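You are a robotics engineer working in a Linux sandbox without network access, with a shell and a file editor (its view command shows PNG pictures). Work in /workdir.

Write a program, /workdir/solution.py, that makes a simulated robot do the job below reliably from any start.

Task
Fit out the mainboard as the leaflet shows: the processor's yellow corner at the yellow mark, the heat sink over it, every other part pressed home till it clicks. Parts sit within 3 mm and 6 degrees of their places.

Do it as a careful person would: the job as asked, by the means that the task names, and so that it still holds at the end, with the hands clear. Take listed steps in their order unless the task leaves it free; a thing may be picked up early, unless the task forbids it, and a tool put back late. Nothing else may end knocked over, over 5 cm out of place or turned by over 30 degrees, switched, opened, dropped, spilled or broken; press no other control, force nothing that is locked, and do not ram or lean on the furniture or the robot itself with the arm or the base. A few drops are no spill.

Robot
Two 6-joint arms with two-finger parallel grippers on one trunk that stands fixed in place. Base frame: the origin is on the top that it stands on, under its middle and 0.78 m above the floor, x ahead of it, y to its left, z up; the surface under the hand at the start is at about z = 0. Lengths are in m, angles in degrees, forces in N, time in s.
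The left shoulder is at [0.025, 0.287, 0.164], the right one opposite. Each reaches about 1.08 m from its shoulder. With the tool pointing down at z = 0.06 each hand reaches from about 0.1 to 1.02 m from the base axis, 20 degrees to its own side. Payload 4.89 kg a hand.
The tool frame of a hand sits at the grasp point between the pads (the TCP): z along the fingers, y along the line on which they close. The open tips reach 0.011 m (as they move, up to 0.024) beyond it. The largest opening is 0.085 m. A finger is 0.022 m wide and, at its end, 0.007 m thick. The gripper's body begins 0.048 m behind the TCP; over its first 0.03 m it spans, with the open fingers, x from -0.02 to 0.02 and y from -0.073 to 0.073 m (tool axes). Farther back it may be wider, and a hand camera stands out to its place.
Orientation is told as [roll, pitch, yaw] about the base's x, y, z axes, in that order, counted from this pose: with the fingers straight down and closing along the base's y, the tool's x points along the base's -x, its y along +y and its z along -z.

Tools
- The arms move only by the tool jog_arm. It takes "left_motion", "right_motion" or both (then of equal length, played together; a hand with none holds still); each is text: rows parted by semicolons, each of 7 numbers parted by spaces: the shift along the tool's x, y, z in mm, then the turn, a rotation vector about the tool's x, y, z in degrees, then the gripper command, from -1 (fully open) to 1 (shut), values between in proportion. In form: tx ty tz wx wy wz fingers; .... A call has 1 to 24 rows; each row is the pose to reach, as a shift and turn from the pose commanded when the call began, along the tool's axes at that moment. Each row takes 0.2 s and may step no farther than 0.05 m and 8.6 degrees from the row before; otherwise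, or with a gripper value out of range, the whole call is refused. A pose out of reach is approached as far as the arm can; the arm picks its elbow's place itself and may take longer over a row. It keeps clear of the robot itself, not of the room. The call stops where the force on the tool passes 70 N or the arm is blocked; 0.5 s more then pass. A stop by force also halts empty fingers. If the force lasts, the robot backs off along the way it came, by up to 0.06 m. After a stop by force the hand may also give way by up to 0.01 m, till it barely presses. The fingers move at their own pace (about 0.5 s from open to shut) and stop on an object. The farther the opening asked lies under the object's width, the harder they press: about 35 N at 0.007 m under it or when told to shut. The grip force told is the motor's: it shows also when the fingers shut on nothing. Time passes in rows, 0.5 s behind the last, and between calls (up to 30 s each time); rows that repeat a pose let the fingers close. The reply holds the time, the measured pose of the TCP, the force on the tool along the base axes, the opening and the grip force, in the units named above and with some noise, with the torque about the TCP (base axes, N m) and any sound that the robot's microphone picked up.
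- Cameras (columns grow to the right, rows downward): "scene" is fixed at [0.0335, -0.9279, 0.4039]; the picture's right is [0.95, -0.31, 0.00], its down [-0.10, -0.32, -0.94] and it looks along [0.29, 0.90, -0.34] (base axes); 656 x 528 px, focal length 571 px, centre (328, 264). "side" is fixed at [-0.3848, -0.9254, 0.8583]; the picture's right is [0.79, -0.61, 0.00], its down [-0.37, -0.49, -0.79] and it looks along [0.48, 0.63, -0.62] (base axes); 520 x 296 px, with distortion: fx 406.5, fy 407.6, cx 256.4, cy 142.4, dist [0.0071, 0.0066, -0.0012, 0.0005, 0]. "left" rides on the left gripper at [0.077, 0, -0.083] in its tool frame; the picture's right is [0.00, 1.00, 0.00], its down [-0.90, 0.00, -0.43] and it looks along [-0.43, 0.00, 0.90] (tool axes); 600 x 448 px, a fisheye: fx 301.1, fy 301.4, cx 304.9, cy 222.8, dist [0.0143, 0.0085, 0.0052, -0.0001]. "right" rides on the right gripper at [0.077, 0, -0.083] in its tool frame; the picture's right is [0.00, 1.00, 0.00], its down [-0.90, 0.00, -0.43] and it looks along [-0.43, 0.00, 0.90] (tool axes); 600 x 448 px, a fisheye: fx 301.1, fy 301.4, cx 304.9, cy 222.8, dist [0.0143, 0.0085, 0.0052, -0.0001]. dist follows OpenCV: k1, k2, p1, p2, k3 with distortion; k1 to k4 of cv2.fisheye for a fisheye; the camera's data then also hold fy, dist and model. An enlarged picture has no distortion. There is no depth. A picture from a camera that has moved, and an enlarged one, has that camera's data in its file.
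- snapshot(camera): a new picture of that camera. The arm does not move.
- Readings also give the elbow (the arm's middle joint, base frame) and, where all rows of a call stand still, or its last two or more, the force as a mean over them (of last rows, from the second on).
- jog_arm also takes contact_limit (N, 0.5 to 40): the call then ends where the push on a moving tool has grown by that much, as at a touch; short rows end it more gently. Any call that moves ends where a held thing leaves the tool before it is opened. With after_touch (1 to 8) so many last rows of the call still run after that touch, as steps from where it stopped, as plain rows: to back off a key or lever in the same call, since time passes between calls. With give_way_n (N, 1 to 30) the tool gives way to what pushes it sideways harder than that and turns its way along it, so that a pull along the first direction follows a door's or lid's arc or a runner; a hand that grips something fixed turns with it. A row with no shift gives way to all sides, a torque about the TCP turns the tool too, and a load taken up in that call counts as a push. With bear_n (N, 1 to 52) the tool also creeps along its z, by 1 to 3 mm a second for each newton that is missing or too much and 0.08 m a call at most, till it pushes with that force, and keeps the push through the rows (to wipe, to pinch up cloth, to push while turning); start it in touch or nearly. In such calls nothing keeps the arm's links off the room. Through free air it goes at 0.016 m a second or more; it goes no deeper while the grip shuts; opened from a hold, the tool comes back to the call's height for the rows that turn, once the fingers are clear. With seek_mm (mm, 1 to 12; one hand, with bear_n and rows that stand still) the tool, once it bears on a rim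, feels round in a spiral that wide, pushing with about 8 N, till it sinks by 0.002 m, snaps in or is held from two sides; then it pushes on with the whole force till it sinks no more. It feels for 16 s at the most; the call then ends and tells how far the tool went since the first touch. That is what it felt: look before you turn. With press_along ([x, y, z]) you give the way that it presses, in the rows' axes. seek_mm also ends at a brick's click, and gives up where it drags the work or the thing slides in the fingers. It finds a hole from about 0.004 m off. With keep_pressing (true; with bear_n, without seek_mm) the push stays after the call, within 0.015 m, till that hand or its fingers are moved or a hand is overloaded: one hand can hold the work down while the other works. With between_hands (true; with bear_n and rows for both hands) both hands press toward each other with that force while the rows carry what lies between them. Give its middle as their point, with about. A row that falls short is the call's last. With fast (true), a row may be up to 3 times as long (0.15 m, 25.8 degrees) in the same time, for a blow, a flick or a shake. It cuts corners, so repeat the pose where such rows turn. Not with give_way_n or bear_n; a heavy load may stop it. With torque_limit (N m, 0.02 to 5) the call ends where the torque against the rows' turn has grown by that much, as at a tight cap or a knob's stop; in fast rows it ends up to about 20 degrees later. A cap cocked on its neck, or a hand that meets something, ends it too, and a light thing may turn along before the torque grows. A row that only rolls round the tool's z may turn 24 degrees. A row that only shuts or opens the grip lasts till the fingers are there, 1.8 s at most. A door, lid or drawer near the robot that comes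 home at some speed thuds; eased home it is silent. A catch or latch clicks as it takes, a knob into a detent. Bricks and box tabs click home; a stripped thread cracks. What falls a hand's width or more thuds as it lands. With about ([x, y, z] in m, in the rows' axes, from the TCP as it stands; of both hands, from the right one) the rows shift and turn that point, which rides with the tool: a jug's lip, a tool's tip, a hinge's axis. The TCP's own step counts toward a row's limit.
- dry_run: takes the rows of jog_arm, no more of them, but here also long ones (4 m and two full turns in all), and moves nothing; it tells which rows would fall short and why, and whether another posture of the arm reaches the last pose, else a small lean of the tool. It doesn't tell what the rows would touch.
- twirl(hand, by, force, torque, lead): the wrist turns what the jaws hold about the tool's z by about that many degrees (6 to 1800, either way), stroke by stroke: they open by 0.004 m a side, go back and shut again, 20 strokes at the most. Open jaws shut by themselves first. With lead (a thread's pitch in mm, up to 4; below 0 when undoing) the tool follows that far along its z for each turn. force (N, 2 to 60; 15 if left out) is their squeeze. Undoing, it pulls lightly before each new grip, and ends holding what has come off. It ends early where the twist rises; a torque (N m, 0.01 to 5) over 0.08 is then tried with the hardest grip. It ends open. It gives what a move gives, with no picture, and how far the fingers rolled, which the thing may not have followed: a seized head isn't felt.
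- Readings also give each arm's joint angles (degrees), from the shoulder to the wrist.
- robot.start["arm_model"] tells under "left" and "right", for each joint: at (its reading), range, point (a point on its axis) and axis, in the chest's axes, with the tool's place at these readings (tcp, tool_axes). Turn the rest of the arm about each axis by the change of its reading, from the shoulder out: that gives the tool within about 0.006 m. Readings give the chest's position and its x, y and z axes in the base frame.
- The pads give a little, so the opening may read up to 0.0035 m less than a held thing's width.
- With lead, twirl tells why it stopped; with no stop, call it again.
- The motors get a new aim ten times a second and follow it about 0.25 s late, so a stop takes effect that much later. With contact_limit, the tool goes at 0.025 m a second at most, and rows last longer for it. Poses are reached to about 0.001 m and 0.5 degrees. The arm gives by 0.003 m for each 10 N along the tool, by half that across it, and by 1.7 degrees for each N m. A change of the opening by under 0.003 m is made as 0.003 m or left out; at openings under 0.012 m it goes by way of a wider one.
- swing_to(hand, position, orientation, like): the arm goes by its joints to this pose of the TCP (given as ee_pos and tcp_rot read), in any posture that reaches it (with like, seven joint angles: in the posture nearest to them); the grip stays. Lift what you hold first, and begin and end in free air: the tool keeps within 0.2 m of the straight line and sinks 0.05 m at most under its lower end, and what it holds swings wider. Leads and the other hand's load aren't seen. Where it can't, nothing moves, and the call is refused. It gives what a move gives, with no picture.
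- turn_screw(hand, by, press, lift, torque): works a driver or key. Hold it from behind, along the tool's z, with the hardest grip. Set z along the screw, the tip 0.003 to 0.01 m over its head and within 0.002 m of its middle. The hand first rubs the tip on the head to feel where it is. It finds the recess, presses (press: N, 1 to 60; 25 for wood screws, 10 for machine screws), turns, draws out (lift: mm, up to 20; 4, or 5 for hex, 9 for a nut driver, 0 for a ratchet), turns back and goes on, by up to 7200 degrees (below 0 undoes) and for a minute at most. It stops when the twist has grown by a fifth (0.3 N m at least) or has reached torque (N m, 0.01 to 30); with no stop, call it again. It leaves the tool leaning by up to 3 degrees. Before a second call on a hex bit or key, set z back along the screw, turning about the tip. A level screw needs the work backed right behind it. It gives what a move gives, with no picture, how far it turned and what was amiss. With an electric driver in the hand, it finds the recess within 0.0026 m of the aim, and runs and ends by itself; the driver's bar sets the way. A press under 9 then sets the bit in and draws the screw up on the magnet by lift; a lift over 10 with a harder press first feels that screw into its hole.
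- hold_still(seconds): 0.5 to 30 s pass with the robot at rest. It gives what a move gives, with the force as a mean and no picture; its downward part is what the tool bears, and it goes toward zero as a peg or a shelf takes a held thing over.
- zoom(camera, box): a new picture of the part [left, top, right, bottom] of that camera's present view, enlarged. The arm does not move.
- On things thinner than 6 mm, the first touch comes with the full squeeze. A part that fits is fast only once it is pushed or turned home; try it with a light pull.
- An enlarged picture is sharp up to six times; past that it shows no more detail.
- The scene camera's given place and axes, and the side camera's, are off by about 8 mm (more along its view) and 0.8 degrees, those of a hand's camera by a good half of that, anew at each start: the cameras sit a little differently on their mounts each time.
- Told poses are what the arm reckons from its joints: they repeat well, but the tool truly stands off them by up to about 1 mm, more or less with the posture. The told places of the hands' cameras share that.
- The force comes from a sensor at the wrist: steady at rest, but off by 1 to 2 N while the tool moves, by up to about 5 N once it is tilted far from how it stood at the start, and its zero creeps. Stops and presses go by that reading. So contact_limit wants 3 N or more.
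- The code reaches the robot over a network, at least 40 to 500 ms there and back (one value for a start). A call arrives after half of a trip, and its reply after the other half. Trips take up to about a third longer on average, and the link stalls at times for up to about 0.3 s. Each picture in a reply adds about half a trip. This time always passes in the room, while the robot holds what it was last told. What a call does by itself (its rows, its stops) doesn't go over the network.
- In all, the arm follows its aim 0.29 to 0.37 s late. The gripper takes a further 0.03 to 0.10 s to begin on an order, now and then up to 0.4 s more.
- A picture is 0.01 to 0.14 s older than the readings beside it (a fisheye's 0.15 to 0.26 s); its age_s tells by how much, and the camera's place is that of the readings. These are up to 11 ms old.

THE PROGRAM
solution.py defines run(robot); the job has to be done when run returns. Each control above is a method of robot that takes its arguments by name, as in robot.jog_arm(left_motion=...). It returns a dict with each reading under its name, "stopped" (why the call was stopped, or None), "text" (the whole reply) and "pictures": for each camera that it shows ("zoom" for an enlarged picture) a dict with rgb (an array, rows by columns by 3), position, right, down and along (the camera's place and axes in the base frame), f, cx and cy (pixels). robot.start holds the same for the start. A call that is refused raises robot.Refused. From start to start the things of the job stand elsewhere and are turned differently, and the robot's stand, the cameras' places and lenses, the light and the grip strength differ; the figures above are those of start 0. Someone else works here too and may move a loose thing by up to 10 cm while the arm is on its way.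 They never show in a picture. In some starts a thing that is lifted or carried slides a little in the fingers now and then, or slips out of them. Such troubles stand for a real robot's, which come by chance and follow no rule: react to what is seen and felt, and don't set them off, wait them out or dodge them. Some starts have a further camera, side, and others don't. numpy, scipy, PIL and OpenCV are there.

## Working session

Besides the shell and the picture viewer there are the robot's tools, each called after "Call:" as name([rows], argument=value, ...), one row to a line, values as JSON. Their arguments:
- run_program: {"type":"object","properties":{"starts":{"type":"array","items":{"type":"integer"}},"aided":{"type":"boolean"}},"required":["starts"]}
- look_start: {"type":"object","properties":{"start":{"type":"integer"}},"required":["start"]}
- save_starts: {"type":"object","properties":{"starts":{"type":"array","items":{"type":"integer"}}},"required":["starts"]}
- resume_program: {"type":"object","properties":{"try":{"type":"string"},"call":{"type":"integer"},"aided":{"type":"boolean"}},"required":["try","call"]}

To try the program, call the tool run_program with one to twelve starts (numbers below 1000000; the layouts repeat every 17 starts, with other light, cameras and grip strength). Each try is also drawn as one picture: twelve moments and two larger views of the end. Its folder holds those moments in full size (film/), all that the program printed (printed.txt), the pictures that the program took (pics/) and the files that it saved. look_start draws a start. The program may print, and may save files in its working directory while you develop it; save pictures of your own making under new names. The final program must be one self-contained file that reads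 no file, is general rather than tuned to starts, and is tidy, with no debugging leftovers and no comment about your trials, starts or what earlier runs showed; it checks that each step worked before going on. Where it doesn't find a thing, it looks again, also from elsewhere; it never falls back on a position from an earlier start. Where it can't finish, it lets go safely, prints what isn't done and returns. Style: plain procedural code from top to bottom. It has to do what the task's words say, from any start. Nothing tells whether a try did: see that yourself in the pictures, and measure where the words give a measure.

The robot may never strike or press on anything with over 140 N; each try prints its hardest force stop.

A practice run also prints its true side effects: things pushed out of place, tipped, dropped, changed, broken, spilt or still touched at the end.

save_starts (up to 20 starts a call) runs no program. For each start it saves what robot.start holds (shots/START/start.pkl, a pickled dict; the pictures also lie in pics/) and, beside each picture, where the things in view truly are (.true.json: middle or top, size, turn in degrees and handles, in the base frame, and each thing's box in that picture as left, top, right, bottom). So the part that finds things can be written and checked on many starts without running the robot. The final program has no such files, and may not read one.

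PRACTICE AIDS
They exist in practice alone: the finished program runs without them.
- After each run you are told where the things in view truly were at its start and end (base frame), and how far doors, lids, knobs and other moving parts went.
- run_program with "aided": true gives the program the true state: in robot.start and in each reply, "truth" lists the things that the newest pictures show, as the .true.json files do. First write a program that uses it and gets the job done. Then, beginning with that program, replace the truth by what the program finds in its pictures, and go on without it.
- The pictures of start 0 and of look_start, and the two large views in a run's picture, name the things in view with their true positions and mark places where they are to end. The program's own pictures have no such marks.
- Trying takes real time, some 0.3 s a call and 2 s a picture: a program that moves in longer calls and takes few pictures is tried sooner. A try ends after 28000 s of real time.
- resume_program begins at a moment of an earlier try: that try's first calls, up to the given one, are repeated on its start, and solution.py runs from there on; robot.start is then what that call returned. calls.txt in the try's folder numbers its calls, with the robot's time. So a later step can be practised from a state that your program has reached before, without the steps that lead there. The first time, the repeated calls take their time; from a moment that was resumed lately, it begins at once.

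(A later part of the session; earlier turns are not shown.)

```bash
cd /workdir && cat src/h_find.py
```

```text
# ---------------------------------------------------------------- finding things

MAT = np.array([92.0, 130, 166])
PALETTE = [("mat", MAT), ("mat", (45, 68, 92)), ("black", (35, 37, 41)), ("black", (55, 57, 60)), ("grey", (96, 101, 107)),
           ("pale", (145, 152, 156)), ("pale", (195, 212, 226)), ("cream", (180, 178, 158)), ("orange", (225, 118, 42)),
           ("orange", (130, 65, 22)), ("yellow", (200, 165, 60)), ("yellow", (70, 54, 16)), ("blue", (18, 42, 90)),
           ("blue", (55, 95, 165)), ("blue", (65, 82, 165)), ("blue", (50, 62, 101)), ("red", (150, 62, 58)), ("red", (66, 40, 42)),
           ("green", (40, 94, 64)), ("green", (88, 123, 99))]
TINTS = ["unseen", *dict(PALETTE)]
UPRIGHT, ON_SIDE, ON_END, UPSIDE_DOWN, LEANING = np.eye(4), turn(EY, 90), turn(EX, 90), turn(EY, 180), turn(EY, 25)


def numbers_of(tints):
    return [TINTS.index(tint) for tint in tints.split()]


def look(tints, body, attitudes=(UPRIGHT,), more="", rim=False, swing=180, marks=()):
    """How a thing stands out: the tints and the shape of its outline, how it may lie, and its other tints.

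    With rim, the first piece is a plain border on which other things may lie. swing is how far it may be turned.
    marks are pieces, with their tints, that tell which way round it is.
    """
    shape = make_shape(body, max(1.2, np.ptp(np.vstack(body), axis=0).max() / 30))
    return dict(tints=numbers_of(tints), all_tints=numbers_of(tints + " " + more), shape=shape, attitudes=attitudes,
                rim=rim, swing=swing, marks=marks)


def pieces_of(kind_name, count):
    return KINDS[kind_name]["shape"]["pieces"][:count]


ANY_FACE = (UPRIGHT, ON_SIDE, ON_END, UPSIDE_DOWN)
# In the order in which they are looked for: what has been found no longer misleads the search for the rest.
LOOKS = {
    "board": look("cream green blue black pale grey", [box(-162, 92, -138, 154, 0, 8), box(-150, 80, -114, 130, 8, 12)],
                  more="yellow", rim=True),
    "leaflet": look("cream pale grey green", pieces_of("leaflet", 2), more="black blue red orange yellow",
                    rim=True, swing=60),
    "round heat sink": look("pale black orange grey cream", [block(0, 0, 96, 96, 0, 3), block(0, 0, 56, 56, 27, 32)],
                            more="yellow", rim=True),
    "blue card": look("blue", pieces_of("blue card", 2)[1:], (ON_SIDE, inverse(ON_SIDE)), "pale"),
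    "yellow card": look("yellow", pieces_of("yellow card", 2), (ON_SIDE, inverse(ON_SIDE)), "pale cream"),
    "tray": look("grey", pieces_of("tray", 1)),
    "rack": look("pale grey red black", pieces_of("rack", 1), rim=True),
    "holder": look("pale grey", pieces_of("holder", 1)),
    "memory stick": look("red", [block(10, 0, 113, 5.2, 9, 35.6)], (ON_END, inverse(ON_END)), "black green pale",
                         marks=[(block(0, 0, 133, 1.3, 0, 4), "yellow"), (pieces_of("memory stick", 2)[1], "pale")]),
    "fan": look("black grey blue pale", pieces_of("fan", 1)),
    "chipset heat sink": look("yellow", [block(0, 0, 34, 34, 0, 18)], ANY_FACE, "black"),
    "regulator heat sink": look("blue", [block(0, 0, 14, 42, 0, 24)], ANY_FACE, "black"),
    "processor": look("pale green yellow", pieces_of("processor", 2), (UPRIGHT, LEANING), "black",
                      marks=[(pieces_of("processor", 3)[2], "yellow orange")]),
    "push pin": look("orange", [cone(7, 7, 10, 24, sides=12), cone(5.5, 5.5, 0, 10, sides=12)], (ON_SIDE, UPSIDE_DOWN), "pale"),
    "coin cell": look("pale", [cone(10, 10, 0, 3.2, sides=12)], (UPRIGHT, LEANING), "black"),
    "beeper": look("black", [cone(7, 7, 0, 12, sides=12), cone(2.4, 2.4, -5.5, 0, sides=8)], (ON_SIDE, UPSIDE_DOWN), "pale"),
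}
FIXTURES = ("board", "tray", "rack", "holder")
gains = dict(left=np.ones(3), right=np.ones(3))  # by hand: what brings the mat to its usual colour
handled, dropped = set(), set()  # the names of the parts that have been in a hand, and that have left it unawares
PITCH = 2.0


def steady_attitudes(name):
    """How a part can be laid on the bench."""
    return [attitude for attitude in LOOKS[things[name]["kind"]]["attitudes"] if attitude[2, 2] > -0.5 and attitude is not LEANING]


def level_attitude(pose):
    """How a part would lie on the bare bench: on the face that is lowest in this pose."""
    faces = (UPRIGHT, UPSIDE_DOWN, ON_SIDE, inverse(ON_SIDE), ON_END, inverse(ON_END))
    return max(faces, key=lambda attitude: attitude[2, :3] @ pose[2, :3])


def is_upright(name):
    return level_attitude(things[name]["pose"]) is UPRIGHT


def set_gains(hand, views):
    colours = np.vstack([view["rgb"][::8, ::8].reshape(-1, 3) for view in views]).astype(float)
    red, green, blue = colours.T
    gains[hand] = MAT / np.median(colours[(blue > 1.4 * red) & (green > 1.2 * red) & (green > 50)], axis=0)


def hue_space(rgb):
    red, green, blue = np.moveaxis(np.log(np.asarray(rgb, np.float32) + 15), -1, 0)
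    return np.stack([red - green, blue - green, 0.33 * green], axis=-1)


def tints_of(view):
    """The tint of each pixel; none where the robot hides the bench."""
    if "tints" not in view:
        hues = hue_space(cv2.GaussianBlur(view["rgb"], (0, 0), 0.8) * gains[view["hand"]])
        nearest = cKDTree(hue_space([rgb for _, rgb in PALETTE])).query(hues)[1]
        view["tints"] = np.array([TINTS.index(tint) for tint, _ in PALETTE], np.uint8)[nearest]
        size, eye = view["tints"].shape[::-1], view["pose"][:3, 3]
        ways = rays(view, level_grid((4, 4), size, 0, 8)[..., :2])
        own = np.vstack([view["arms"], FOOT, carried(view["tool"], finger_solids(view["opening"], view["opening"]))])
        blocked = behind(own, eye + ways.reshape(-1, 3) * eye[2] / np.maximum(-ways.reshape(-1, 3)[:, 2:], 0.2), eye)
        view["tints"][cv2.resize(blocked.reshape(ways.shape[:2]).astype(np.float32), size) > 0.1] = 0
    return view["tints"]


def unexplained(view, name):
    """The view's tints without those of the other known things. A part that has been handled may lie on the board."""
    tints = tints_of(view).copy()
    for other, thing in things.items():
        seen = LOOKS[thing["kind"]]
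        skipped = other == name or in_hand(other) or other == "board" and name in handled
        for number, piece in enumerate([] if skipped else seen["shape"]["pieces"]):
            area = silhouette(view, thing["pose"], piece)
            if area.any():
                area = cv2.dilate(area, np.ones((5, 5))) > 0
                own = [n for n in seen["all_tints"] if n < TINTS.index("orange") or number > 0 or not seen["rim"]]
                tints[area] = np.where(np.isin(tints[area], own), TINTS.index("mat") * (thing["kind"] in FIXTURES), tints[area])
    return tints


def outline_view(view, name):
    """The view with only the outline of what has this thing's tints."""
    tints = unexplained(view, name)
    slit = 2 * int(1.6 * view["f"] / view["pose"][2, 3]) + 1
    marked = np.isin(tints, LOOKS[things[name]["kind"]]["tints"]).astype(np.float32)
    marked = cv2.morphologyEx(marked, cv2.MORPH_CLOSE, cv2.getStructuringElement(cv2.MORPH_ELLIPSE, (slit, slit)))
    marked[tints == 0] = np.nan
    return dict(view, outline=marked, edges=4 * cv2.GaussianBlur(marked, (7, 7), 1.5)[..., None])


def resting(form, attitude):
    """The pose in which a shape lies on the bench in this attitude, with its middle over the origin."""
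    corners = apply(attitude, form["corners"])
    low, high = corners.min(axis=0), corners.max(axis=0)
    return shift(*-(low + high)[:2] / 2, -low[2]) @ attitude


def likely_poses(kind_name, outlines, low, high, floor):
    """For the few places at this height where the thing's outline best covers its tints: the poses to try there."""
    grid = level_grid(low, high, floor + 10, PITCH)
    seen = []
    for view in outlines:
        pixels = project(view, grid)
        seen.append(np.where(in_picture(view, pixels), sample(view["outline"], pixels), np.nan))
    plan = (np.nansum(2 * np.array(seen) - 1, axis=0) / (np.isfinite(seen).sum(axis=0) + 0.3)).astype(np.float32)
    form, radius = LOOKS[kind_name]["shape"], KINDS[kind_name]["radius"]
    half, rim = int(radius / PITCH) + 8, 2 * int(np.clip(radius / 10, 2, 6)) + 1
    poses, responses, turns = [], [], np.array(HANDLING.get(kind_name, {}).get("turns", [UPRIGHT]))
    for attitude in LOOKS[kind_name]["attitudes"]:
        for yaw in np.arange(-LOOKS[kind_name]["swing"], LOOKS[kind_name]["swing"], 30 if radius < 28 else 15 if radius < 60 else 7.5):
            pose = turn(EZ, yaw) @ resting(form, attitude)
            if all(np.abs(pose @ turns - other)[:, :3, :3].max(axis=(1, 2)).min() > 0.01 for other in poses):
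                inside = np.zeros((2 * half + 1, 2 * half + 1), np.float32)
                corners = (apply(pose, form["corners"])[:, :2] / PITCH + half) * 16
                cv2.fillConvexPoly(inside, cv2.convexHull(corners.astype(np.int32)), 1, shift=4)
                around = cv2.dilate(inside, np.ones((rim, rim))) - inside
                poses.append(pose)
                responses.append(cv2.filter2D(plan, -1, inside / inside.sum() - around / around.sum(),
                                              borderType=cv2.BORDER_CONSTANT).ravel())
    responses, spots, places = np.array(responses), grid.reshape(-1, 3)[:, :2], []
    while len(places) < 3 and responses.max() > 0.25:
        near = np.flatnonzero(np.linalg.norm(spots - spots[responses.max(axis=0).argmax()], axis=1) < 0.6 * radius + 5)
        values, best = responses[:, near].max(axis=1), near[responses[:, near].argmax(axis=1)]
        places.append([shift(*spots[best[n]], floor) @ poses[n] for n in np.argsort(-values)[:12] if values[n] > 0.75 * values.max()])
        responses[:, near] = 0
    return places


def likelihood(name, pose):
    """How well a loose part may be in this pose: not sunk into the bench or a plate, not inside a thing, not in the air."""
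    form, others = KINDS[NAMES[name]], np.vstack([ROOM[:1], on_bench([name])])
    own, plates = carried(pose, form["solids"]), [solids_of(other)[:1] for other in FIXTURES if other in things]
    core = carried(pose @ shift(*form["middle"]), solid(0, 0, 0, 0, 0, 0))
    return (np.interp(gap(own, np.vstack([ROOM[:1]] + plates), 1), (-10, -2), (0.67, 1))
            * np.interp(gap(core, others, 1), (-2, 0), (0.5, 1)) * np.interp(gap(own, others, 12), (3, 12), (1, 0.6)))


def raised(name, pose):
    """The pose lifted till a loose part is no longer inside a fixture or a fitted part."""
    below = np.vstack([ROOM[:1]] + [solids_of(other) for other in (*FIXTURES, *fitted) if other in things])
    while NAMES[name] in HANDLING and gap(carried(pose, KINDS[NAMES[name]]["solids"]), below, 1) < -0.3:
        pose = shift(z=0.5) @ pose
    return pose


def best_views(views, points, count):
    """The views that show a good part of these points from nearest by."""
    views = [view for view in views if in_picture(view, project(view, points), 10).mean() > 0.25]
    return sorted(views, key=lambda view: np.linalg.norm(view["pose"][:3, 3] - points.mean(axis=0)))[:count]


def silhouette(view, pose, piece):
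    """The pixels that a convex piece covers."""
    area, corners = np.zeros(view["rgb"].shape[:2], np.uint8), apply(pose, piece)
    corners = corners[apply(inverse(view["pose"]), corners)[:, 2] > 20]
    if len(corners) > 2:
        cv2.fillConvexPoly(area, cv2.convexHull(project(view, corners).round().astype(np.int32)), 1)
    return area


def filled(kind_name, pose, outlines, enough=1.0):
    """The share of a thing's silhouette that shows its tints; no view counts for more than enough."""
    form, shares, weights = LOOKS[kind_name]["shape"], [], []
    for view in outlines:
        inside = np.concatenate([view["outline"][silhouette(view, pose, piece) > 0] for piece in form["pieces"]])
        shown = 1.05 - behind(view["covers"], apply(pose, form["points"][::4]), view["pose"][:3, 3]).mean()
        shares.append(min(enough, np.nansum(inside) / (np.isfinite(inside).sum() + 1)))
        weights.append(shown * np.isfinite(inside).sum() + 1)
    return np.average(shares, weights=weights)


def marks_shown(kind_name, pose, views):
    """How many of a thing's marks these views show in their places."""
    shown = 0.0
    for piece, tints in LOOKS[kind_name]["marks"]:
        inside = np.concatenate([tints_of(view)[silhouette(view, pose, piece) > 0] for view in views])
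        shown += min(1.0, 2 * np.isin(inside, numbers_of(tints)).sum() / (len(inside) + 1))
    return shown


def try_pose(name, pose, views, outlines, level=True, rough=True):
    """Fits the thing from this pose on: if that is rough, first by its outline; then by all its edges.

    With level, it keeps its height and doesn't tilt. Gives a score and the pose.
    """
    kind_name = things[name]["kind"]
    form, size = LOOKS[kind_name]["shape"], max(1.0, KINDS[kind_name]["radius"] / 45)
    centre, count = apply(pose, KINDS[kind_name]["middle"]), 5 if size < 2 else 10
    views, outlines = (best_views(some, apply(pose, form["points"]), count) for some in (views, outlines))
    if not views:
        return 0.0, pose
    free = np.array([1, 1, not level, not level, not level, 1])
    pose, covered = fit_edges(form, pose, outlines, rough * free * [4, 4, 2, 5, 5, 10],
                              (6 * size, 4 * size, 3 * size, 2 * size, 2) if rough else (2,), shift(*centre))
    grain = max(0.5, 1.2 * np.linalg.norm(views[-1]["pose"][:3, 3] - centre) / views[-1]["f"])
    pose, score = fit_edges(KINDS[kind_name]["shape"], pose, views, free * [1, 1, 1, 2, 2, 2], (1.5 * size, 1.2, grain), shift(*centre))
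    likely = (1 if level else 0.9) * (likelihood(name, pose) if kind_name in HANDLING else 1)
    score += 0.5 * covered + 0.2 * marks_shown(kind_name, pose, views)
    return score * filled(kind_name, pose, outlines, 0.45) / 0.45 * likely, pose


def usual_poses(kind_name):
    """The poses of a part in those of its stands that no other part takes."""
    fixture, places = HANDLING.get(kind_name, {}).get("stands", (None, []))
    taken = [middle_of(other) for other in things if things[other]["kind"] == kind_name]
    return [pose for pose in things[fixture]["pose"] @ np.array(places)
            if np.linalg.norm(apply(pose, KINDS[kind_name]["middle"]) - taken, axis=1).min() > 8] if fixture in things else []


def levelled(kind_name, pose):
    """The pose tipped about the thing's middle till the face that is lowest lies level."""
    middle, up = apply(pose, KINDS[kind_name]["middle"]), pose[:3, :3] @ level_attitude(pose)[2, :3]
    return shift(*middle) @ turn(np.cross(up, EZ), angle_between(up, EZ)) @ shift(*-middle) @ pose


def tipped(kind_name, pose):
    """The pose tipped about the thing's middle, toward all sides."""
    middle = apply(pose, KINDS[kind_name]["middle"])
    return [shift(*middle) @ turn(spin[:3, 0], tilt) @ shift(*-middle) @ pose for spin in SPINS[::3] for tilt in (20, 45)]


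def find(name, views, low, high, least=0.45):
    """Looks for a thing in this part of the bench, and notes where it is. Tells whether it was found.

    What has fallen may lie on top of other things, and aslant.
    """
    kind_name, before, fallen = NAMES[name], things.get(name), name in dropped
    things[name], loose = dict(kind=kind_name, pose=shift(z=-1000)), kind_name in HANDLING
    views = [with_covers(view, name) for view in views]
    outlines = [outline_view(view, name) for view in views]
    tried = [(0.0, UPRIGHT)]
    for pose in [] if fallen else usual_poses(kind_name):
        for start in [pose] + round_about(pose) * bool(before):
            score, fit = try_pose(name, start, views, outlines)
            tried.append((1.3 * score, fit))
    sure = max(score for score, _ in tried) > 0.9
    for rough in (True, False) if before else ():
        tried.append(try_pose(name, before["pose"], views, outlines, not loose, rough))
    for floor in [] if sure else [0, 14, 30, 50] if fallen else [0]:
        for number, poses in enumerate(likely_poses(kind_name, outlines, low, high, floor)):
            if number + floor == 0 or max(score for score, _ in tried) < 0.7:
                tried += [try_pose(name, raised(name, pose), views, outlines, level)
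                          for pose in poses for level in {not floor, not loose}]
    for _, pose in sorted(tried, key=lambda entry: -entry[0])[:3] if fallen else []:
        tried += [try_pose(name, start, views, outlines, False) for start in tipped(kind_name, pose)]
        tried.append(try_pose(name, levelled(kind_name, pose), views, outlines, True, False))
    score, things[name]["pose"] = max(tried, key=lambda entry: entry[0])
    DEBUG("find", name, tried)
    if score < least:
        del things[name]
        things.update({name: before} if before else {})
    return score >= least


def mark_changes(view, first):
    """Lets what looks in this picture as it did in an earlier one from the same place count as bare mat."""
    pixels = level_grid((0, 0), view["rgb"].shape[1::-1], 0, 1)[..., :2]
    before = sample(first["rgb"], project(first, on_level(view, pixels, 12)))
    change = hue_space(cv2.GaussianBlur(view["rgb"], (0, 0), 1.2)) - hue_space(cv2.GaussianBlur(before, (0, 0), 1.2))
    changed = np.linalg.norm(change - np.median(change, axis=(0, 1)), axis=2) > 0.12
    changed = cv2.morphologyEx(changed.astype(np.uint8), cv2.MORPH_OPEN, np.ones((3, 3)))
    changed = cv2.morphologyEx(changed, cv2.MORPH_CLOSE, np.ones((7, 7)))
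    for name in handled - dropped:
        changed |= silhouette(view, things[name]["pose"], KINDS[NAMES[name]]["shape"]["corners"])
    tints_of(view)[(changed == 0) & (tints_of(view) > 0)] = TINTS.index("mat")
    DEBUG("change", view, before, changed)


def changes_since(firsts):
    """Takes these pictures again, to look at what has changed."""
    views = []
    for first in sorted(firsts, key=lambda view: view["hand"] != now["hand"]):
        opening_asked[first["hand"]] = WIDEST
        if travel(first["hand"], first["tool"]) is None:
            views.append(zoom(first["hand"], first["subject"]))
            mark_changes(views[-1], first)
    return views


def bench_area():
    """The corners of the part of the bench that belongs to this job."""
    y = things["board"]["pose"][1, 3] if "board" in things else 0
    return np.array([-20, y - 560]), np.array([790, y + 590])


COUNTS = {kind_name: max(1, [step[0] for step in JOB].count(kind_name)) for kind_name in LOOKS}
NAMES = {kind_name + f" {n + 1}" * (count > 1): kind_name for kind_name, count in COUNTS.items() for n in range(count)}
```

```bash
cd /workdir && cat src/i_handle.py
```

```text
# ---------------------------------------------------------------- handling one part

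clicked = set()  # the names of the parts that have been heard to click home


def widest_opening(tool, width, around, spares=(14, 10, 7, 4.5)):
    """How far the fingers can open round a part without coming nearer to other things than need be."""
    rooms = [gap(carried(tool, finger_solids(width, min(WIDEST, width + spare))), around, 2.5) for spare in spares]
    return min(WIDEST, width + next(spare for spare, room in zip(spares, rooms) if room > rooms[-1] - 0.1))


def back_off(hand, distance=45.0):
    """Draws the tool back. After a press, part of the way only takes the load off the arm, so it is gone again."""
    goal = aim_of(hand) @ shift(z=-distance)
    return slide(hand, goal, 15) and slide(hand, goal, 15)


def rise(hand, height, **options):
    return slide(hand, shift(z=height) @ aim_of(hand), 8, **options)


def close_up(hand, name):
    return zoom(hand, ball(middle_of(name), 1.15 * KINDS[things[name]["kind"]]["radius"] + 4))


def load_on(hand):
    return -call("hold_still", seconds=0.5)[hand + "_wrist_force"][2]


def take(name, hand, grasp):
    """Picks a part up. Gives what went wrong, or None."""
    tool = things[name]["pose"] @ grasp["pose"]
    opening_asked[hand] = widest_opening(tool, grasp["width"], standing_about([name]))
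    trouble = travel(hand, tool @ shift(z=-45), [tool])
    if trouble:
        return trouble
    view, unladen = close_up(hand, name), load_on(hand)
    pose, score = fit_thing(name, [view], (0.7, 0.7, 0.4, 0.5, 0.5, 1), shift(*middle_of(name)),
                            round_about(things[name]["pose"]), 1 if in_hand(name) else 0.65)
    DEBUG("pre", name, view, pose, score)
    seen = score > 0.22 and filled(NAMES[name], pose, [outline_view(view, name)]) > 0.55 - 0.5 * max(0.0, score - 0.4)
    if not (seen or in_hand(name)):
        return "not where it was"
    things[name]["pose"] = pose
    tool = pose @ grasp["pose"]
    if slide(hand, tool, 15, contact_limit=7):
        if to_step(inverse(tool) @ tool_of(hand))[2] < -2.5:
            DEBUG("blocked", hand)
            back_off(hand)
            return "something in the way"
        rise(hand, 0.7)
    DEBUG("down", hand)
    set_fingers(hand, grasp["width"] - 12 if grasp["width"] > 30 else 0)
    DEBUG("shut", hand)
    if not -3 < opening_of(hand) - grasp["width"] < 2 or opening_of(hand) < 0.6:
        set_fingers(hand, widest_opening(tool, max(grasp["width"], opening_of(hand)), standing_about([name])))
        back_off(hand)
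        return "missed"
    off = to_step(inverse(tool_of(hand)) @ tool)
    held[hand] = name, from_step(off * [1, 0, 1, 0, 1, 0]) @ inverse(grasp["pose"])
    now["grip"] = opening_of(hand)
    handled.add(name)
    if held[OTHER[hand]]:
        let_go(OTHER[hand])
        park(OTHER[hand], ASIDE)
    trouble = rise(hand, 25, contact_limit=8)
    DEBUG("lifted", hand)
    if still_holds(hand) and trouble and (tool_of(hand) - tool)[2, 3] < 6:
        jog(hand, [tool])
        let_go(hand)
        return "sits fast"
    DEBUG("note", "load", load_on(hand) - unladen)
    if still_holds(hand) and "stands" in HANDLING[things[name]["kind"]] and load_on(hand) > unladen + 2.8:
        slide(hand, tool, 5, contact_limit=7)
        let_go(hand)
        return "its stand comes along"
    return trouble


def still_holds(hand):
    """Tells whether the part is in the fingers. If it has slipped out, it is taken to lie below them."""
    if held[hand] and opening_of(hand) < max(0.5 * now["grip"], now["grip"] - 7):
        name = held[hand][0]
        things[name]["pose"], held[hand] = tool_of(hand) @ held[hand][1], None
        things[name]["pose"][2, 3] -= middle_of(name)[2] - 12
        things[name]["doubtful"] = True
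        dropped.add(name)
        DEBUG("lost", hand)
    return held[hand] is not None


def see_in_hand(hand):
    """Brings what is known of the held part's place in the fingers up to date."""
    name, tool = held[hand][0], tool_of(hand)
    pads = tool @ shift(z=15)
    before = things[name]["pose"] = tool @ held[hand][1]
    view = close_up(hand, name)
    starts = [shift(z=-down) @ pads @ shift(aside) @ turn(EY, swing) @ inverse(pads) @ before
              for down, aside in ((0, 0), (3, 0), (6, 0), (0, 2.5), (0, -2.5)) for swing in (0, 7, -7, 16, -16)[:3 if aside else 5]]
    pose, score = fit_thing(name, [view], (0.5, 0.15, 0.7, 0.5, 2, 0.5), pads, starts[1:])
    DEBUG("hand", name, view, pose, score)
    things[name]["pose"] = pose
    held[hand] = name, inverse(tool) @ pose


def see_fixture(hand, fixture, spot):
    """Brings the fixture's pose up to date, as the hand sees it from where it is. Tells whether it is there."""
    view = zoom(hand, ball(spot, 75))
    pose, score = fit_thing(fixture, [view], (0.7, 0.7, 0.4, 0.1, 0.1, 0.2), shift(*spot), reaches=(1.5, 1.0, 0.7, 0.5))
    DEBUG("seat", fixture, view, pose, score)
    things[fixture].update(dict(pose=pose) if score > 0.25 else dict(doubtful=True))
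    return score > 0.25


def press(hand, force, **options):
    """Pushes straight down. The arm would spring outward under the load, so the tool is drawn in meanwhile."""
    inward = unit((apply(MIRROR[hand], SHOULDER) - aim_of(hand)[:3, 3]) * [1, 1, 0]) * (0 if options else 0.05 * force)
    jog(hand, [shift(*share * inward) @ aim_of(hand) for share in (0.2, 0.6, 1, 1, 1)], bear_n=force,
        press_along=[float(n) for n in -tool_of(hand)[2, :3]], **options)
    DEBUG("press", hand)


def press_home(hand, travel_left):
    """Presses harder each time, till it clicks or the tool has sunk farther than the part can. Tells whether it clicked."""
    clicks, start = now["clicks"], aim_of(hand)
    for force in (33, 42, 50):
        press(hand, force)
        if now["clicks"] > clicks or (start - tool_of(hand))[2, 3] > travel_left + 1.5:
            break
        jog(hand, [shift(*(start - aim_of(hand))[:2, 3]) @ aim_of(hand)])
    return now["clicks"] > clicks


def let_go(hand):
    name, tool = held[hand][0], tool_of(hand)
    things[name]["pose"] = tool @ held[hand][1]
    held[hand] = None
    dropped.discard(name)
    set_fingers(hand, widest_opening(tool, opening_of(hand), standing_about([name]), (10, 7, 4.5)))
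    DEBUG("open", hand)
    back_off(hand)


def put(hand, fixture, place, home=False):
    """Sets the held part down at its place on a fixture or on the bench; with home, presses it till it clicks.

    Gives what went wrong, or None.
    """
    name = held[hand][0]
    handling = HANDLING[things[name]["kind"]]
    entry, seat = handling["entry"], things[fixture]["pose"] @ place if fixture else place
    trouble = travel(hand, shift(z=entry + 12) @ seat @ inverse(held[hand][1]))
    if not still_holds(hand) or trouble:
        return trouble or "slipped out"
    see_in_hand(hand)
    if fixture:
        if not see_fixture(hand, fixture, seat[:3, 3]):
            return "its place isn't where it was"
        seat = things[fixture]["pose"] @ place
    tool, clicks = seat @ inverse(held[hand][1]), now["clicks"]
    lowest = shift(z=handling.get("short", 0.7)) @ tool
    if gap(carried(lowest, finger_solids(now["grip"], now["grip"])), standing_about()) < -1.5:
        return "has slid in the fingers"
    trouble = slide(hand, shift(z=entry + 4) @ tool, 6, contact_limit=7)
    if trouble:
        rise(hand, 10)
        return trouble
    slide(hand, shift(z=-2.5) @ tool, 3, contact_limit=5)
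    if not still_holds(hand):
        return "slipped out"
    DEBUG("touch", hand, seat)
    if fixture and (tool_of(hand) - tool)[2, 3] > handling.get("short", 1.0):
        press(hand, 9)
        DEBUG("light", hand, seat)
        if (tool_of(hand) - tool)[2, 3] > max(entry - 1, handling.get("short", 1.0)):
            press(hand, 10, seek_mm=3)
            DEBUG("sought", hand, seat)
    proud = (tool_of(hand) - tool)[2, 3]
    if proud > (max(entry - 1, handling.get("short", 1.0)) if fixture else 5) and now["clicks"] == clicks:
        rise(hand, 15)
        return "doesn't go in"
    if home and now["clicks"] == clicks and "short" not in handling:
        press_home(hand, proud)
        DEBUG("pressed", hand, seat)
    let_go(hand)
    if home and now["clicks"] > clicks:
        clicked.add(name)
    return None


def set_down(hand):
    """Puts the held part on a stand or on the bench, wherever that can be done as it is held."""
    name = held[hand][0]
    for fixture, places in (free_stands(name), lying_places(name)):
        poses, drawbacks = placed_on(fixture, places), np.zeros(len(places))
        for _ in range(3):
            if not still_holds(hand):
                return
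            grasp = dict(pose=inverse(held[hand][1]), width=now["grip"], way=None)
            number = cheapest_reach(hand, grasp, shift(z=0.7) @ poses, lean_costs(poses, grasp, 72, 1.5) + drawbacks,
                                    all_round(hand), joints_of(hand)[5], {})[1]
            if number is not None:
                DEBUG("note", "setting down", fixture, poses[number][:3, 3])
                put(hand, fixture, places[number])
                drawbacks[number] = np.inf
    if still_holds(hand):
        slide(hand, shift(z=-tool_of(hand)[2, 3]) @ aim_of(hand), contact_limit=5)
        let_go(hand)


def carry(name, plan, fixture, places, home=False):
    """Moves a part as planned; if that fails, it is set down elsewhere. Gives what went wrong, or None."""
    hand, grasp, spin, number = plan
    things[name]["pose"] = things[name]["pose"] @ spin
    trouble = take(name, hand, grasp)
    for _ in range(2):
        if still_holds(hand):
            trouble = put(hand, fixture, places[number], home)
            if trouble: DEBUG("note", "put failed", trouble)
    if still_holds(hand):
        set_down(hand)
    return trouble


def hand_over(name):
    """Stands up a part that lies flat: one hand holds it out by its edges, the other takes it to its stand.

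    Tells whether a way to do that was found.
    """
    plan = plan_hand_over(name)
    if plan is None:
        return False
    giver, grasp, meeting, offers = plan
    DEBUG("note", "HAND OVER", giver, grasp["way"], to_step(meeting), len(offers))
    if take(name, giver, grasp) is None and travel(giver, meeting @ grasp["pose"]) is None and still_holds(giver):
        see_in_hand(giver)
        now["hand"] = OTHER[giver]
        for offer in offers[:4]:
            if held[giver]:
                trouble = take(name, OTHER[giver], offer)
                DEBUG("note", "offer", offer["way"], trouble)
    for hand in HANDS:
        if still_holds(hand):
            set_down(hand)
    return True


def push_in(name, seat):
    """Presses a part that is in its seat home with the finger tips; a card is pinched upright by its edge for that.

    Tells whether it clicked.
    """
    form, pinched = KINDS[things[name]["kind"]], "card" in name
    top = form["top"] - 2.8 if pinched else form["middle"][2] + form["size"][2] / 2 - 0.1
    tips = dict(pose=shift(z=top) @ DOWN @ shift(z=-tip_ahead(0)), width=0, way=None)
    poses = shift(z=(things[name]["pose"] - seat)[2, 3]) @ seat @ np.array(QUARTERS[1::2] if pinched else SPINS)
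    for hand in (now["hand"], OTHER[now["hand"]]):
        number = cheapest_reach(hand, tips, shift(z=1.5) @ poses, np.zeros(len(poses)), all_round(hand, [name]),
                                joints_of(hand)[5], {})[1]
        if number is None:
            continue
        tool = poses[number] @ tips["pose"]
        opening = opening_asked[hand] = widest_opening(tool, 3, standing_about([name]), (22, 14, 8)) if pinched else 0
        if travel(hand, shift(z=15) @ tool) is None:
            clicks = now["clicks"]
            slide(hand, tool if pinched else shift(z=-3) @ tool, 5, contact_limit=5)
            DEBUG("tips", hand)
            set_fingers(hand, 0)
            DEBUG("shut", hand)
            if now["clicks"] == clicks:
                press_home(hand, HANDLING[things[name]["kind"]]["entry"])
            set_fingers(hand, opening / 2)
            back_off(hand)
            return now["clicks"] > clicks
    return False
```

```bash
cd /workdir && cat src/j_job.py; cat dbg.py xcache.py
```

```text
# ---------------------------------------------------------------- keeping track of things

first_views = []  # the bench as it was at the start


def nearer_hand(point):
    return now["hand"] if abs(point[1]) < 130 else "left" if point[1] > 0 else "right"


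def find_all(views, names, least=0.45):
    """Looks for these things all over the bench; for those still missing once more, when the rest is known."""
    missing = list(names)
    for _ in range(2):
        missing = [name for name in missing if not find(name, views, *bench_area(), least)]
    return missing


def look_over_bench():
    """Gets to know the cameras and the bench. Gives the names of the things that weren't found."""
    views = {hand: survey(hand) for hand in HANDS}
    for hand in HANDS:
        set_gains(hand, views[hand])
    both = views["right"] + views["left"]
    find_all(both, ["board", "leaflet"], 0.2)
    if "board" in things:
        centre = apply(things["board"]["pose"], [-40, 0, 12])
        for hand in HANDS[::-1]:
            if not calibrate(hand, centre, views[hand]):
                calibrate(hand, centre + [-15, 10, 0], views[hand])
    for view in both:
        view["pose"] = view["tool"] @ mount[view["hand"]]
        DEBUG("save", "sur", view)
    things.clear()
    first_views.extend(both)
    missing = find_all(both, NAMES)
    return missing and find_all(survey("right", 70) + survey("left", 70), missing)


def settle(name):
    """Spins a round part's frame till its x points up. A part alone on the bench lies flat on it, unless it is a card."""
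    if HANDLING.get(NAMES[name], {}).get("turns") is SPINS:
        things[name]["pose"] = things[name]["pose"] @ turn(EZ, heading(things[name]["pose"][2, :3]))
    pose, corners = things[name]["pose"], KINDS[NAMES[name]]["shape"]["corners"]
    flat = levelled(NAMES[name], pose)
    if (NAMES[name] in HANDLING and "card" not in name and flat[2, :3] @ pose[2, :3] > 0.95
            and apply(pose, corners)[:, 2].min() < 3 and gap(solids_of(name), on_bench([name]), 3) > 2):
        things[name]["pose"] = shift(z=-apply(flat, corners)[:, 2].min()) @ flat


def look_closely(name):
    """Looks at a thing from two sides, again if it isn't where it was taken to be. Tells whether it is there."""
    for _ in range(3):
        centre, radius = middle_of(name), KINDS[NAMES[name]]["radius"]
        hand = nearer_hand(centre)
        views = look_round(hand, outline_of(name), name) or look_round(OTHER[hand], outline_of(name), name)
        found = bool(views) and find(name, views, centre - 1.5 * radius - 25, centre + 1.5 * radius + 25)
        DEBUG("close", name, views)
        settle(name)
        if not found or np.linalg.norm(middle_of(name) - centre) < 0.4 * radius + 10:
            return found
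    return False


def search_views(name, attempt):
    """New pictures in which to look for a thing, and the corners of where to look; wider at each attempt."""
    DEBUG("note", "searching", name, attempt)
    if attempt >= 2:
        return changes_since(first_views) if attempt == 2 else survey("right", 70) + survey("left", 70), *bench_area()
    centre = middle_of(name) * [1, 1, 0]
    patch = level_grid(centre - 90, centre + 91, 10, 45).reshape(-1, 3)
    views = look_round(nearer_hand(centre), patch, name, 3, 230) if attempt else changes_since(best_views(first_views, patch, 4))
    return views, centre - 200, centre + 200


def search(name):
    """Looks for a thing round about where it was, then all over the bench. Tells whether it was found."""
    before = things.get(name)
    for attempt in range(0 if before else 2, 4):
        views, low, high = search_views(name, attempt)
        for _ in range(3):
            if not find(name, views, low, high, 0.35):
                break
            DEBUG("close", name, views)
            guess = things[name]["pose"]
            if look_closely(name):
                return True
            for view in views:
                tints_of(view)[silhouette(view, guess, KINDS[NAMES[name]]["shape"]["corners"]) > 0] = TINTS.index("mat")
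            del things[name]
            things.update({name: before} if before else {})
    return False


def parts_on(fixture):
    return [name for name in loose_near(solids_of(fixture), 2, dropped) if middle_of(name)[2] > 12]


def follow(fixture):
    """Makes sure of where a fixture is. The parts that stand on it are taken to have moved with it."""
    before, riders = things[fixture]["pose"], parts_on(fixture)
    if look_closely(fixture) or search(fixture):
        for name in riders:
            things[name]["pose"] = things[fixture]["pose"] @ inverse(before) @ things[name]["pose"]


def locate(name):
    """Makes sure of where a part is. If it has left its place on a stand, the stand may have been moved with it."""
    if name not in things or things[name].get("doubtful"):
        return search(name)
    before, stands = things[name], [stand for stand in FIXTURES[1:] if stand in things and name in parts_on(stand)]
    found = look_closely(name)
    if stands and not (found and np.abs(things[name]["pose"] - before["pose"]).max() < 6):
        things[name] = before
        follow(stands[0])
        found = look_closely(name)
    return found or search(name)


def seat_offset(name, step):
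    """How the part stands off its seat, in the seat's frame, where it is turned as near to it as it may be."""
    kind_name, fixture, place = step
    off = inverse(things[fixture]["pose"] @ place) @ things[name]["pose"]
    if HANDLING[kind_name]["turns"] is SPINS:
        return to_step(frame(off[:3, 3], EX, off[:3, 2]))
    return min((to_step(off @ other) for other in HANDLING[kind_name]["turns"]), key=lambda step: np.linalg.norm(step[3:]))


def in_seat(name, step):
    off = seat_offset(name, step)
    return np.hypot(*off[:2]) < 3 and off[2] < HANDLING[step[0]]["entry"] + 1 and np.linalg.norm(off[3:]) < 12


def lies_flush(name, step):
    off = seat_offset(name, step)
    return np.hypot(*off[:2]) < 2 and off[2] < 1.5 and np.linalg.norm(off[3:]) < 4


def see_seated(name, step):
    """Looks at a part that has been set on its seat. Tells whether it is in it."""
    views = look_round(now["hand"], outline_of(name), name)
    seat = things[name]["pose"] @ inverse(from_step(seat_offset(name, step)))
    pose, score = fit_thing(name, views, (1, 1, 1.5, 2, 2, 2), shift(*middle_of(name)), [seat, shift(z=2.5) @ seat], 1)
    DEBUG("seated", name, views, pose, score)
    things[name]["pose"] = pose
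    DEBUG("note", "offset", seat_offset(name, step))
    return score > 0.3 and in_seat(name, step)


# ---------------------------------------------------------------- deciding what to do next


def loose_near(solids, within, but):
    """The names of the loose parts that come this near to some solids, the nearest first."""
    gaps = {name: gap(solids, solids_of(name), within) for name in things
            if NAMES[name] in HANDLING and name not in fitted and name not in but}
    return sorted((name for name in gaps if gaps[name] < within), key=gaps.get)


def first_move(name, fixture, seats, stops, shunned):
    """The first move on a way to the part's seat with these stops: a plan, the fixture and the places on it; or None."""
    if not stops:
        plan = plan_move(name, things[fixture]["pose"] @ seats, HANDLING[NAMES[name]].get("lean", 22), shunned)
        return plan and (plan, fixture, seats)
    before = things[name]["pose"]
    stand, places = stops[0](name)
    poses = placed_on(stand, places)
    drawbacks = 3.0 * (stops[0] is lying_places) * (np.linalg.norm((poses - before)[:, :3, 3], axis=1) < 50)
    for _ in range(24 if stops[0] is lying_places else 4):
        plan = plan_move(name, poses, 72, shunned, drawbacks)
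        if plan is None:
            break
        things[name]["pose"] = poses[plan[3]]
        onward = first_move(name, fixture, seats, stops[1:], ())
        things[name]["pose"] = before
        if onward:
            return plan, stand, places
        apart = np.abs(poses @ np.array(HANDLING[NAMES[name]]["turns"])[:, None] - poses[plan[3]])
        drawbacks += 2.0 * (apart[..., :3, :3].max(axis=(2, 3)).min(axis=0) < 0.1) + 1.0 * (apart[0, :, :3, 3].max(axis=1) < 30)
    return None


def next_move(name, fixture, seats, shunned):
    """The first move on the shortest way to the part's seat: straight there, or by way of a stand, the bench or both."""
    ways = [(), (lying_places,) if "card" in name else (), (free_stands,), (lying_places, free_stands)]
    return next(filter(None, (first_move(name, fixture, seats, stops, shunned) for stops in dict.fromkeys(ways))), None)


def clear_away(name, spared=()):
    """Moves a part out of the way: to its stand if that can be done, else to a free spot. Tells whether it did."""
    if not locate(name):
        return False
    for other in lying_on(name):
        if other not in spared:
            return clear_away(other, [*spared, name])
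    stand, places = free_stands(name)
    plan = None
    if stand and not is_upright(name) and "card" not in name:
        plan = plan_move(name, placed_on(stand, places), 72)
    if plan is None:
        stand, places = lying_places(name)
        plan = plan_move(name, places, 72)
    DEBUG("plan", name, plan, stand, places)
    return plan is not None and carry(name, plan, stand, places) is None and locate(name)


def lying_on(name):
    return [other for other in loose_near(solids_of(name), 1.0, [name]) if middle_of(other)[2] > middle_of(name)[2] + 2]


def in_the_way(name, fixture, seats):
    """The loose parts that may be what keeps this one from being moved."""
    own = KINDS[NAMES[name]]["solids"]
    stand, places = HANDLING[NAMES[name]].get("stands", (None, []))
    at_stands = [carried(things[stand]["pose"] @ place, own) for place in places
                 if stand in things and not is_upright(name)]
    return loose_near(np.vstack([solids_of(name), carried(things[fixture]["pose"] @ seats[0], own)] + at_stands), 30, [name])


def finish_seating(name, step):
    """Sees to it that a part that has been set on its seat is right home. Tells whether it is."""
    for pushes in range(3):
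        if not (see_seated(name, step) or locate(name) and in_seat(name, step)):
            clicked.discard(name)
            return False
        if not HANDLING[step[0]]["clicks"]:
            return lies_flush(name, step)
        if name in clicked or pushes == 2:
            return name in clicked
        if push_in(name, things[step[1]]["pose"] @ step[2]):
            clicked.add(name)


def do_step(step):
    """Brings a part of this step's kind to its seat, by as many moves as it takes. Tells whether it is home."""
    kind_name, fixture, place = step
    seats = place @ np.array(HANDLING[kind_name]["turns"])
    spare = [name for name in NAMES if NAMES[name] == kind_name and name not in fitted]
    shunned = {name: [] for name in spare}
    for _ in range(14):
        name = min(spare, key=lambda name: (name not in things, len(shunned[name]) // 2, name not in dropped,
                                            name in things and -things[name]["pose"][2, 2].round()))
        for other in [other for other in (*FIXTURES, fixture) if other in things and things[other].pop("doubtful", False)]:
            follow(other)
        if not locate(name):
            spare.remove(name)
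            if not spare:
                return False
            continue
        if any(clear_away(other, [name]) for other in lying_on(name)):
            continue
        move = next_move(name, fixture, seats, shunned[name])
        if move is None and lies_flush(name, step):
            fitted[name] = step
            return True
        if move is None and kind_name == "memory stick" and hand_over(name):
            continue
        if move is None:
            DEBUG("note", "no move", name)
            shunned[name].append(None)
            if not any(clear_away(other) for other in in_the_way(name, fixture, seats)) and shunned[name].count(None) > 2:
                return False
            continue
        DEBUG("plan", name, *move)
        trouble = carry(name, *move, home=move[1] == fixture and HANDLING[kind_name]["clicks"])
        if trouble: DEBUG("note", "TROUBLE", name, trouble)
        if in_seat(name, step) if trouble == "sits fast" else not trouble and move[1] == fixture and finish_seating(name, step):
            fitted[name] = step
            return True
        hand, way = move[0][0], move[0][1]["way"]
        if trouble in ("fell short", "no way there"):
            shunned[name] += [hand, (hand, way), (hand, way)]
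        else:
            shunned[name] = shunned[name] + [(hand, way)] if trouble or move[1] == fixture else []
    return False


def processor_lies_right():
    """The processor doesn't click, and nothing holds it till the heat sink is on; so it is looked at once more then."""
    return see_seated("processor", fitted["processor"]) and lies_flush("processor", fitted["processor"])


def do_job(undone):
    """Works through these steps, and strikes out those that are done."""
    while undone and "board" in things:
        if undone[0][0] == "round heat sink" and not processor_lies_right() and not do_step(fitted.pop("processor")):
            undone.insert(0, JOB[0])
            return
        if not do_step(undone[0]):
            return
        DEBUG("note", "DONE", undone[0][0])
        undone.pop(0)


def run(robot):
    now.update(robot=robot, reply=robot.start, hand=None)
    undone = list(JOB)
    try:
        missing = look_over_bench()
        DEBUG("note", "missing", missing)
        do_job(undone)
    except robot.Refused as refusal:
        print("The robot refused a call:", refusal)
    for hand in HANDS:
        if still_holds(hand):
            set_down(hand)
        opening_asked[hand] = WIDEST
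        park(hand, ASIDE)
    print("Not done: " + ", ".join(step[0] for step in undone) if undone else "All parts are fitted.")

# ==== DEV ONLY
import pickle,time,re,os
np.set_printoptions(suppress=True,precision=2,linewidth=200)
def overlay(view,items,scale=1,gain=1.3):
    im=(255*(view['rgb'][:,:,::-1]/255.)**(1/gain)).astype('u1'); im=cv2.resize(im,None,fx=scale,fy=scale,interpolation=cv2.INTER_CUBIC)
    for it in items:
        shape,pose=it[:2]; col=it[2] if len(it)>2 else (255,0,255)
        for u in project(view,apply(pose,shape['points'][visible_edges(shape,pose,view)])):
            u=(u+.5)*scale-.5; cv2.circle(im,(int(u[0]*16),int(u[1]*16)),12,col,-1,cv2.LINE_AA,4)
    return im
def save(tag,v):
    d={k:x for k,x in v.items() if k not in('edges','tints','rgb')}; d['jpg']=cv2.imencode('.jpg',v['rgb'][:,:,::-1],[1,97])[1]
    d['things']={n:dict(t) for n,t in things.items()}; d['held']=dict(held); d['gains']=dict(gains)
    pickle.dump(d,open(tag+'.pkl','wb'))
def keep(tag,view,items=()):
    save(tag,view); cv2.imwrite(tag+'.jpg',overlay(view,items))
def P(T): return to_step(T)
COUNT=[0]; PLAIN=('mount','fingers','note'); LASTFIND=[None]; SEEN=set()
def log(*a):
    with open('log.txt','a') as f: print(f"[{now['reply']['clock']:.0f}]",*[round(float(x),2) if isinstance(x,float) else x for x in a],file=f)
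def short(n): return n.replace(' heat sink','').replace('memory ','').replace('push ','').replace(' ','')
TRUE={'memory stick':'red memory stick','fan':'processor fan','blue card':'video adapter','yellow card':'network adapter'}
def err(name,T):
    k=NAMES[name]; m=apply(T,KINDS[k]['middle']); tr=now['reply'].get('truth') or []
    if isinstance(tr,dict): tr=tr.get('things',[])
    c=sorted([t for t in tr if t['name']==TRUE.get(k,k)],key=lambda t:np.linalg.norm(np.array(t['centre'])*1000-m))
    return ('TRUE-', (np.array(c[0]['centre'])*1000-m).round(1),'tilt',c[0].get('tilt')) if c else ()
def DEBUG(tag,*a):
    r=now['reply']
    if tag=='save': COUNT[0]+=1; save(f'{COUNT[0]:03d}_{a[0]}',a[1])
    elif tag in PLAIN:
        log(tag,*a)
        if a and isinstance(a[0],str) and a[0] in('DONE','missing'):
            pickle.dump(dict(things=things,mount=mount,gains=gains,fitted=fitted,now={k:v for k,v in now.items() if k not in('robot','reply')},clock=r['clock'],cpu=time.process_time()),open(f'state{len(fitted):02d}.pk','wb'))
    elif tag=='find':
        LASTFIND[0]=sorted([round(float(t[0]),2) for t in a[1]],reverse=True)[:3]
        if LASTFIND[0][0]<.55: log('find',a[0],LASTFIND[0])
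    elif tag=='close':
        name,views=a; COUNT[0]+=1; f=f"{COUNT[0]:03d}_close_{short(name)}"; T=things[name]['pose']
        log(f,len(views),LASTFIND[0],'at',middle_of(name).round(1),'up',T[:3,2],'x',T[:3,0],*err(name,T))
        for k,v in enumerate(views): v['name']=name; keep(f+'abcdef'[k],v,[(KINDS[NAMES[name]]['shape'],T)])
    elif tag=='change':
        v,before,ch=a; COUNT[0]+=1; save(f'{COUNT[0]:03d}_change',v); cv2.imwrite(f'{COUNT[0]:03d}_changeb.jpg',np.hstack([v['rgb'][:,:,::-1]//(2-ch[:,:,None]),before[:,:,::-1]]))
    elif tag=='plan':
        name,plan,fx,places=a
        log('== PLAN',name,*((plan[0],plan[1]['way'],'cost %.2f'%plan[1]['cost'],'to',fx,P(places[plan[3]]).round(0)) if plan else ('NONE',)),'cpu %.0f'%time.process_time())
    elif len(a)==4:
        name,view,pose,score=a; COUNT[0]+=1; f=f"{COUNT[0]:03d}_{tag}_{short(name)}"
        log(f,'moved',P(shift(*-middle_of(name))@pose@inverse(things[name]['pose'])@shift(*middle_of(name))).round(1),'score %.2f'%score,*err(name,pose),*(('before',*err(name,things[name]['pose'])) if tag=='hand' and err(name,pose) else ()))
        for k,v in enumerate(view if isinstance(view,list) else [view]):
            v['name']=name; v['fitted']=pose; keep(f+'ab'[k],v,[(KINDS[things[name]['kind']]['shape'],pose)])
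    else:
        hand=a[0]; heard=[l for l in r['text'].split('\n') if l.startswith('heard')]; st=r.get('stopped') or ''
        st='touch' if 'changed by as much' in st else st[:160]
        log(tag,tool_of(hand)[:3,3].round(1),'F',np.array(r[hand+'_wrist_force']),'w %.1f'%opening_of(hand),*heard,st,P(inverse(a[1])@tool_of(hand)@held[hand][1]).round(1) if len(a)>1 and held[hand] else "")
        if tag in('sought','lost'): log('   TEXT:',' | '.join(l for l in r['text'].split('\n') if not re.match(r'(left_|right_|chest|clock)',l))[:400])
_ra=robot_agrees
def robot_agrees(hand,poses):
    ok=_ra(hand,poses)
    if not ok:
        key=(hand,tuple(poses[-1][:3,3].round(0)),round(now['reply']['clock']))
        if key not in SEEN:
            SEEN.add(key); some=[poses[n] for n in np.unique(np.linspace(0,len(poses)-1,24).round().astype(int))]
            log('disagrees',hand,aim_of(hand)[:3,3].round(0),'->',poses[-1][:3,3].round(0),len(poses),now['robot'].dry_run(**rows_text(hand,some))['text'][22:200])
    return ok
_jog=jog
def jog(hand,poses,opening=None,**o):
    st=_jog(hand,poses,opening,**o); t=now['reply']['text']
    if st and ('contact_limit' not in o and 'bear_n' not in o or 'changed by' not in st and 'bear_n' not in o) or ('heard' in t and 'snap' not in t): log('!! jog',hand,st,[l for l in t.split('\n') if l.startswith('heard')],tool_of(hand)[:3,3].round(0),[l[:200] for l in t.split('\n') if 'short' in l])
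    return st

_lob=look_over_bench
START=[None]
def look_over_bench():
    import glob
    c=pickle.load(open('/workdir/cache.pk','rb')).get(tuple(np.round(now['robot'].start['pictures']['scene']['position'],4)))
    if c is None: return _lob()
    things.update(c['things']); mount.update(c['mount']); gains.update(c['gains']); now['hand']='right'; park('left',ASIDE); START[0]=c['s']
    for f in sorted(glob.glob(f"/workdir/runs/013_start{c['s']}/sur_*.pkl")):
        v=pickle.load(open(f,'rb'))
        if 'jpg' in v: v['rgb']=np.ascontiguousarray(cv2.imdecode(v.pop('jpg'),1)[:,:,::-1])
        v['pose']=v['tool']@mount[v['hand']]; v['subject']=ball(on_level(v,np.array([300.,300]),0),200); first_views.append(v)
    return []
```

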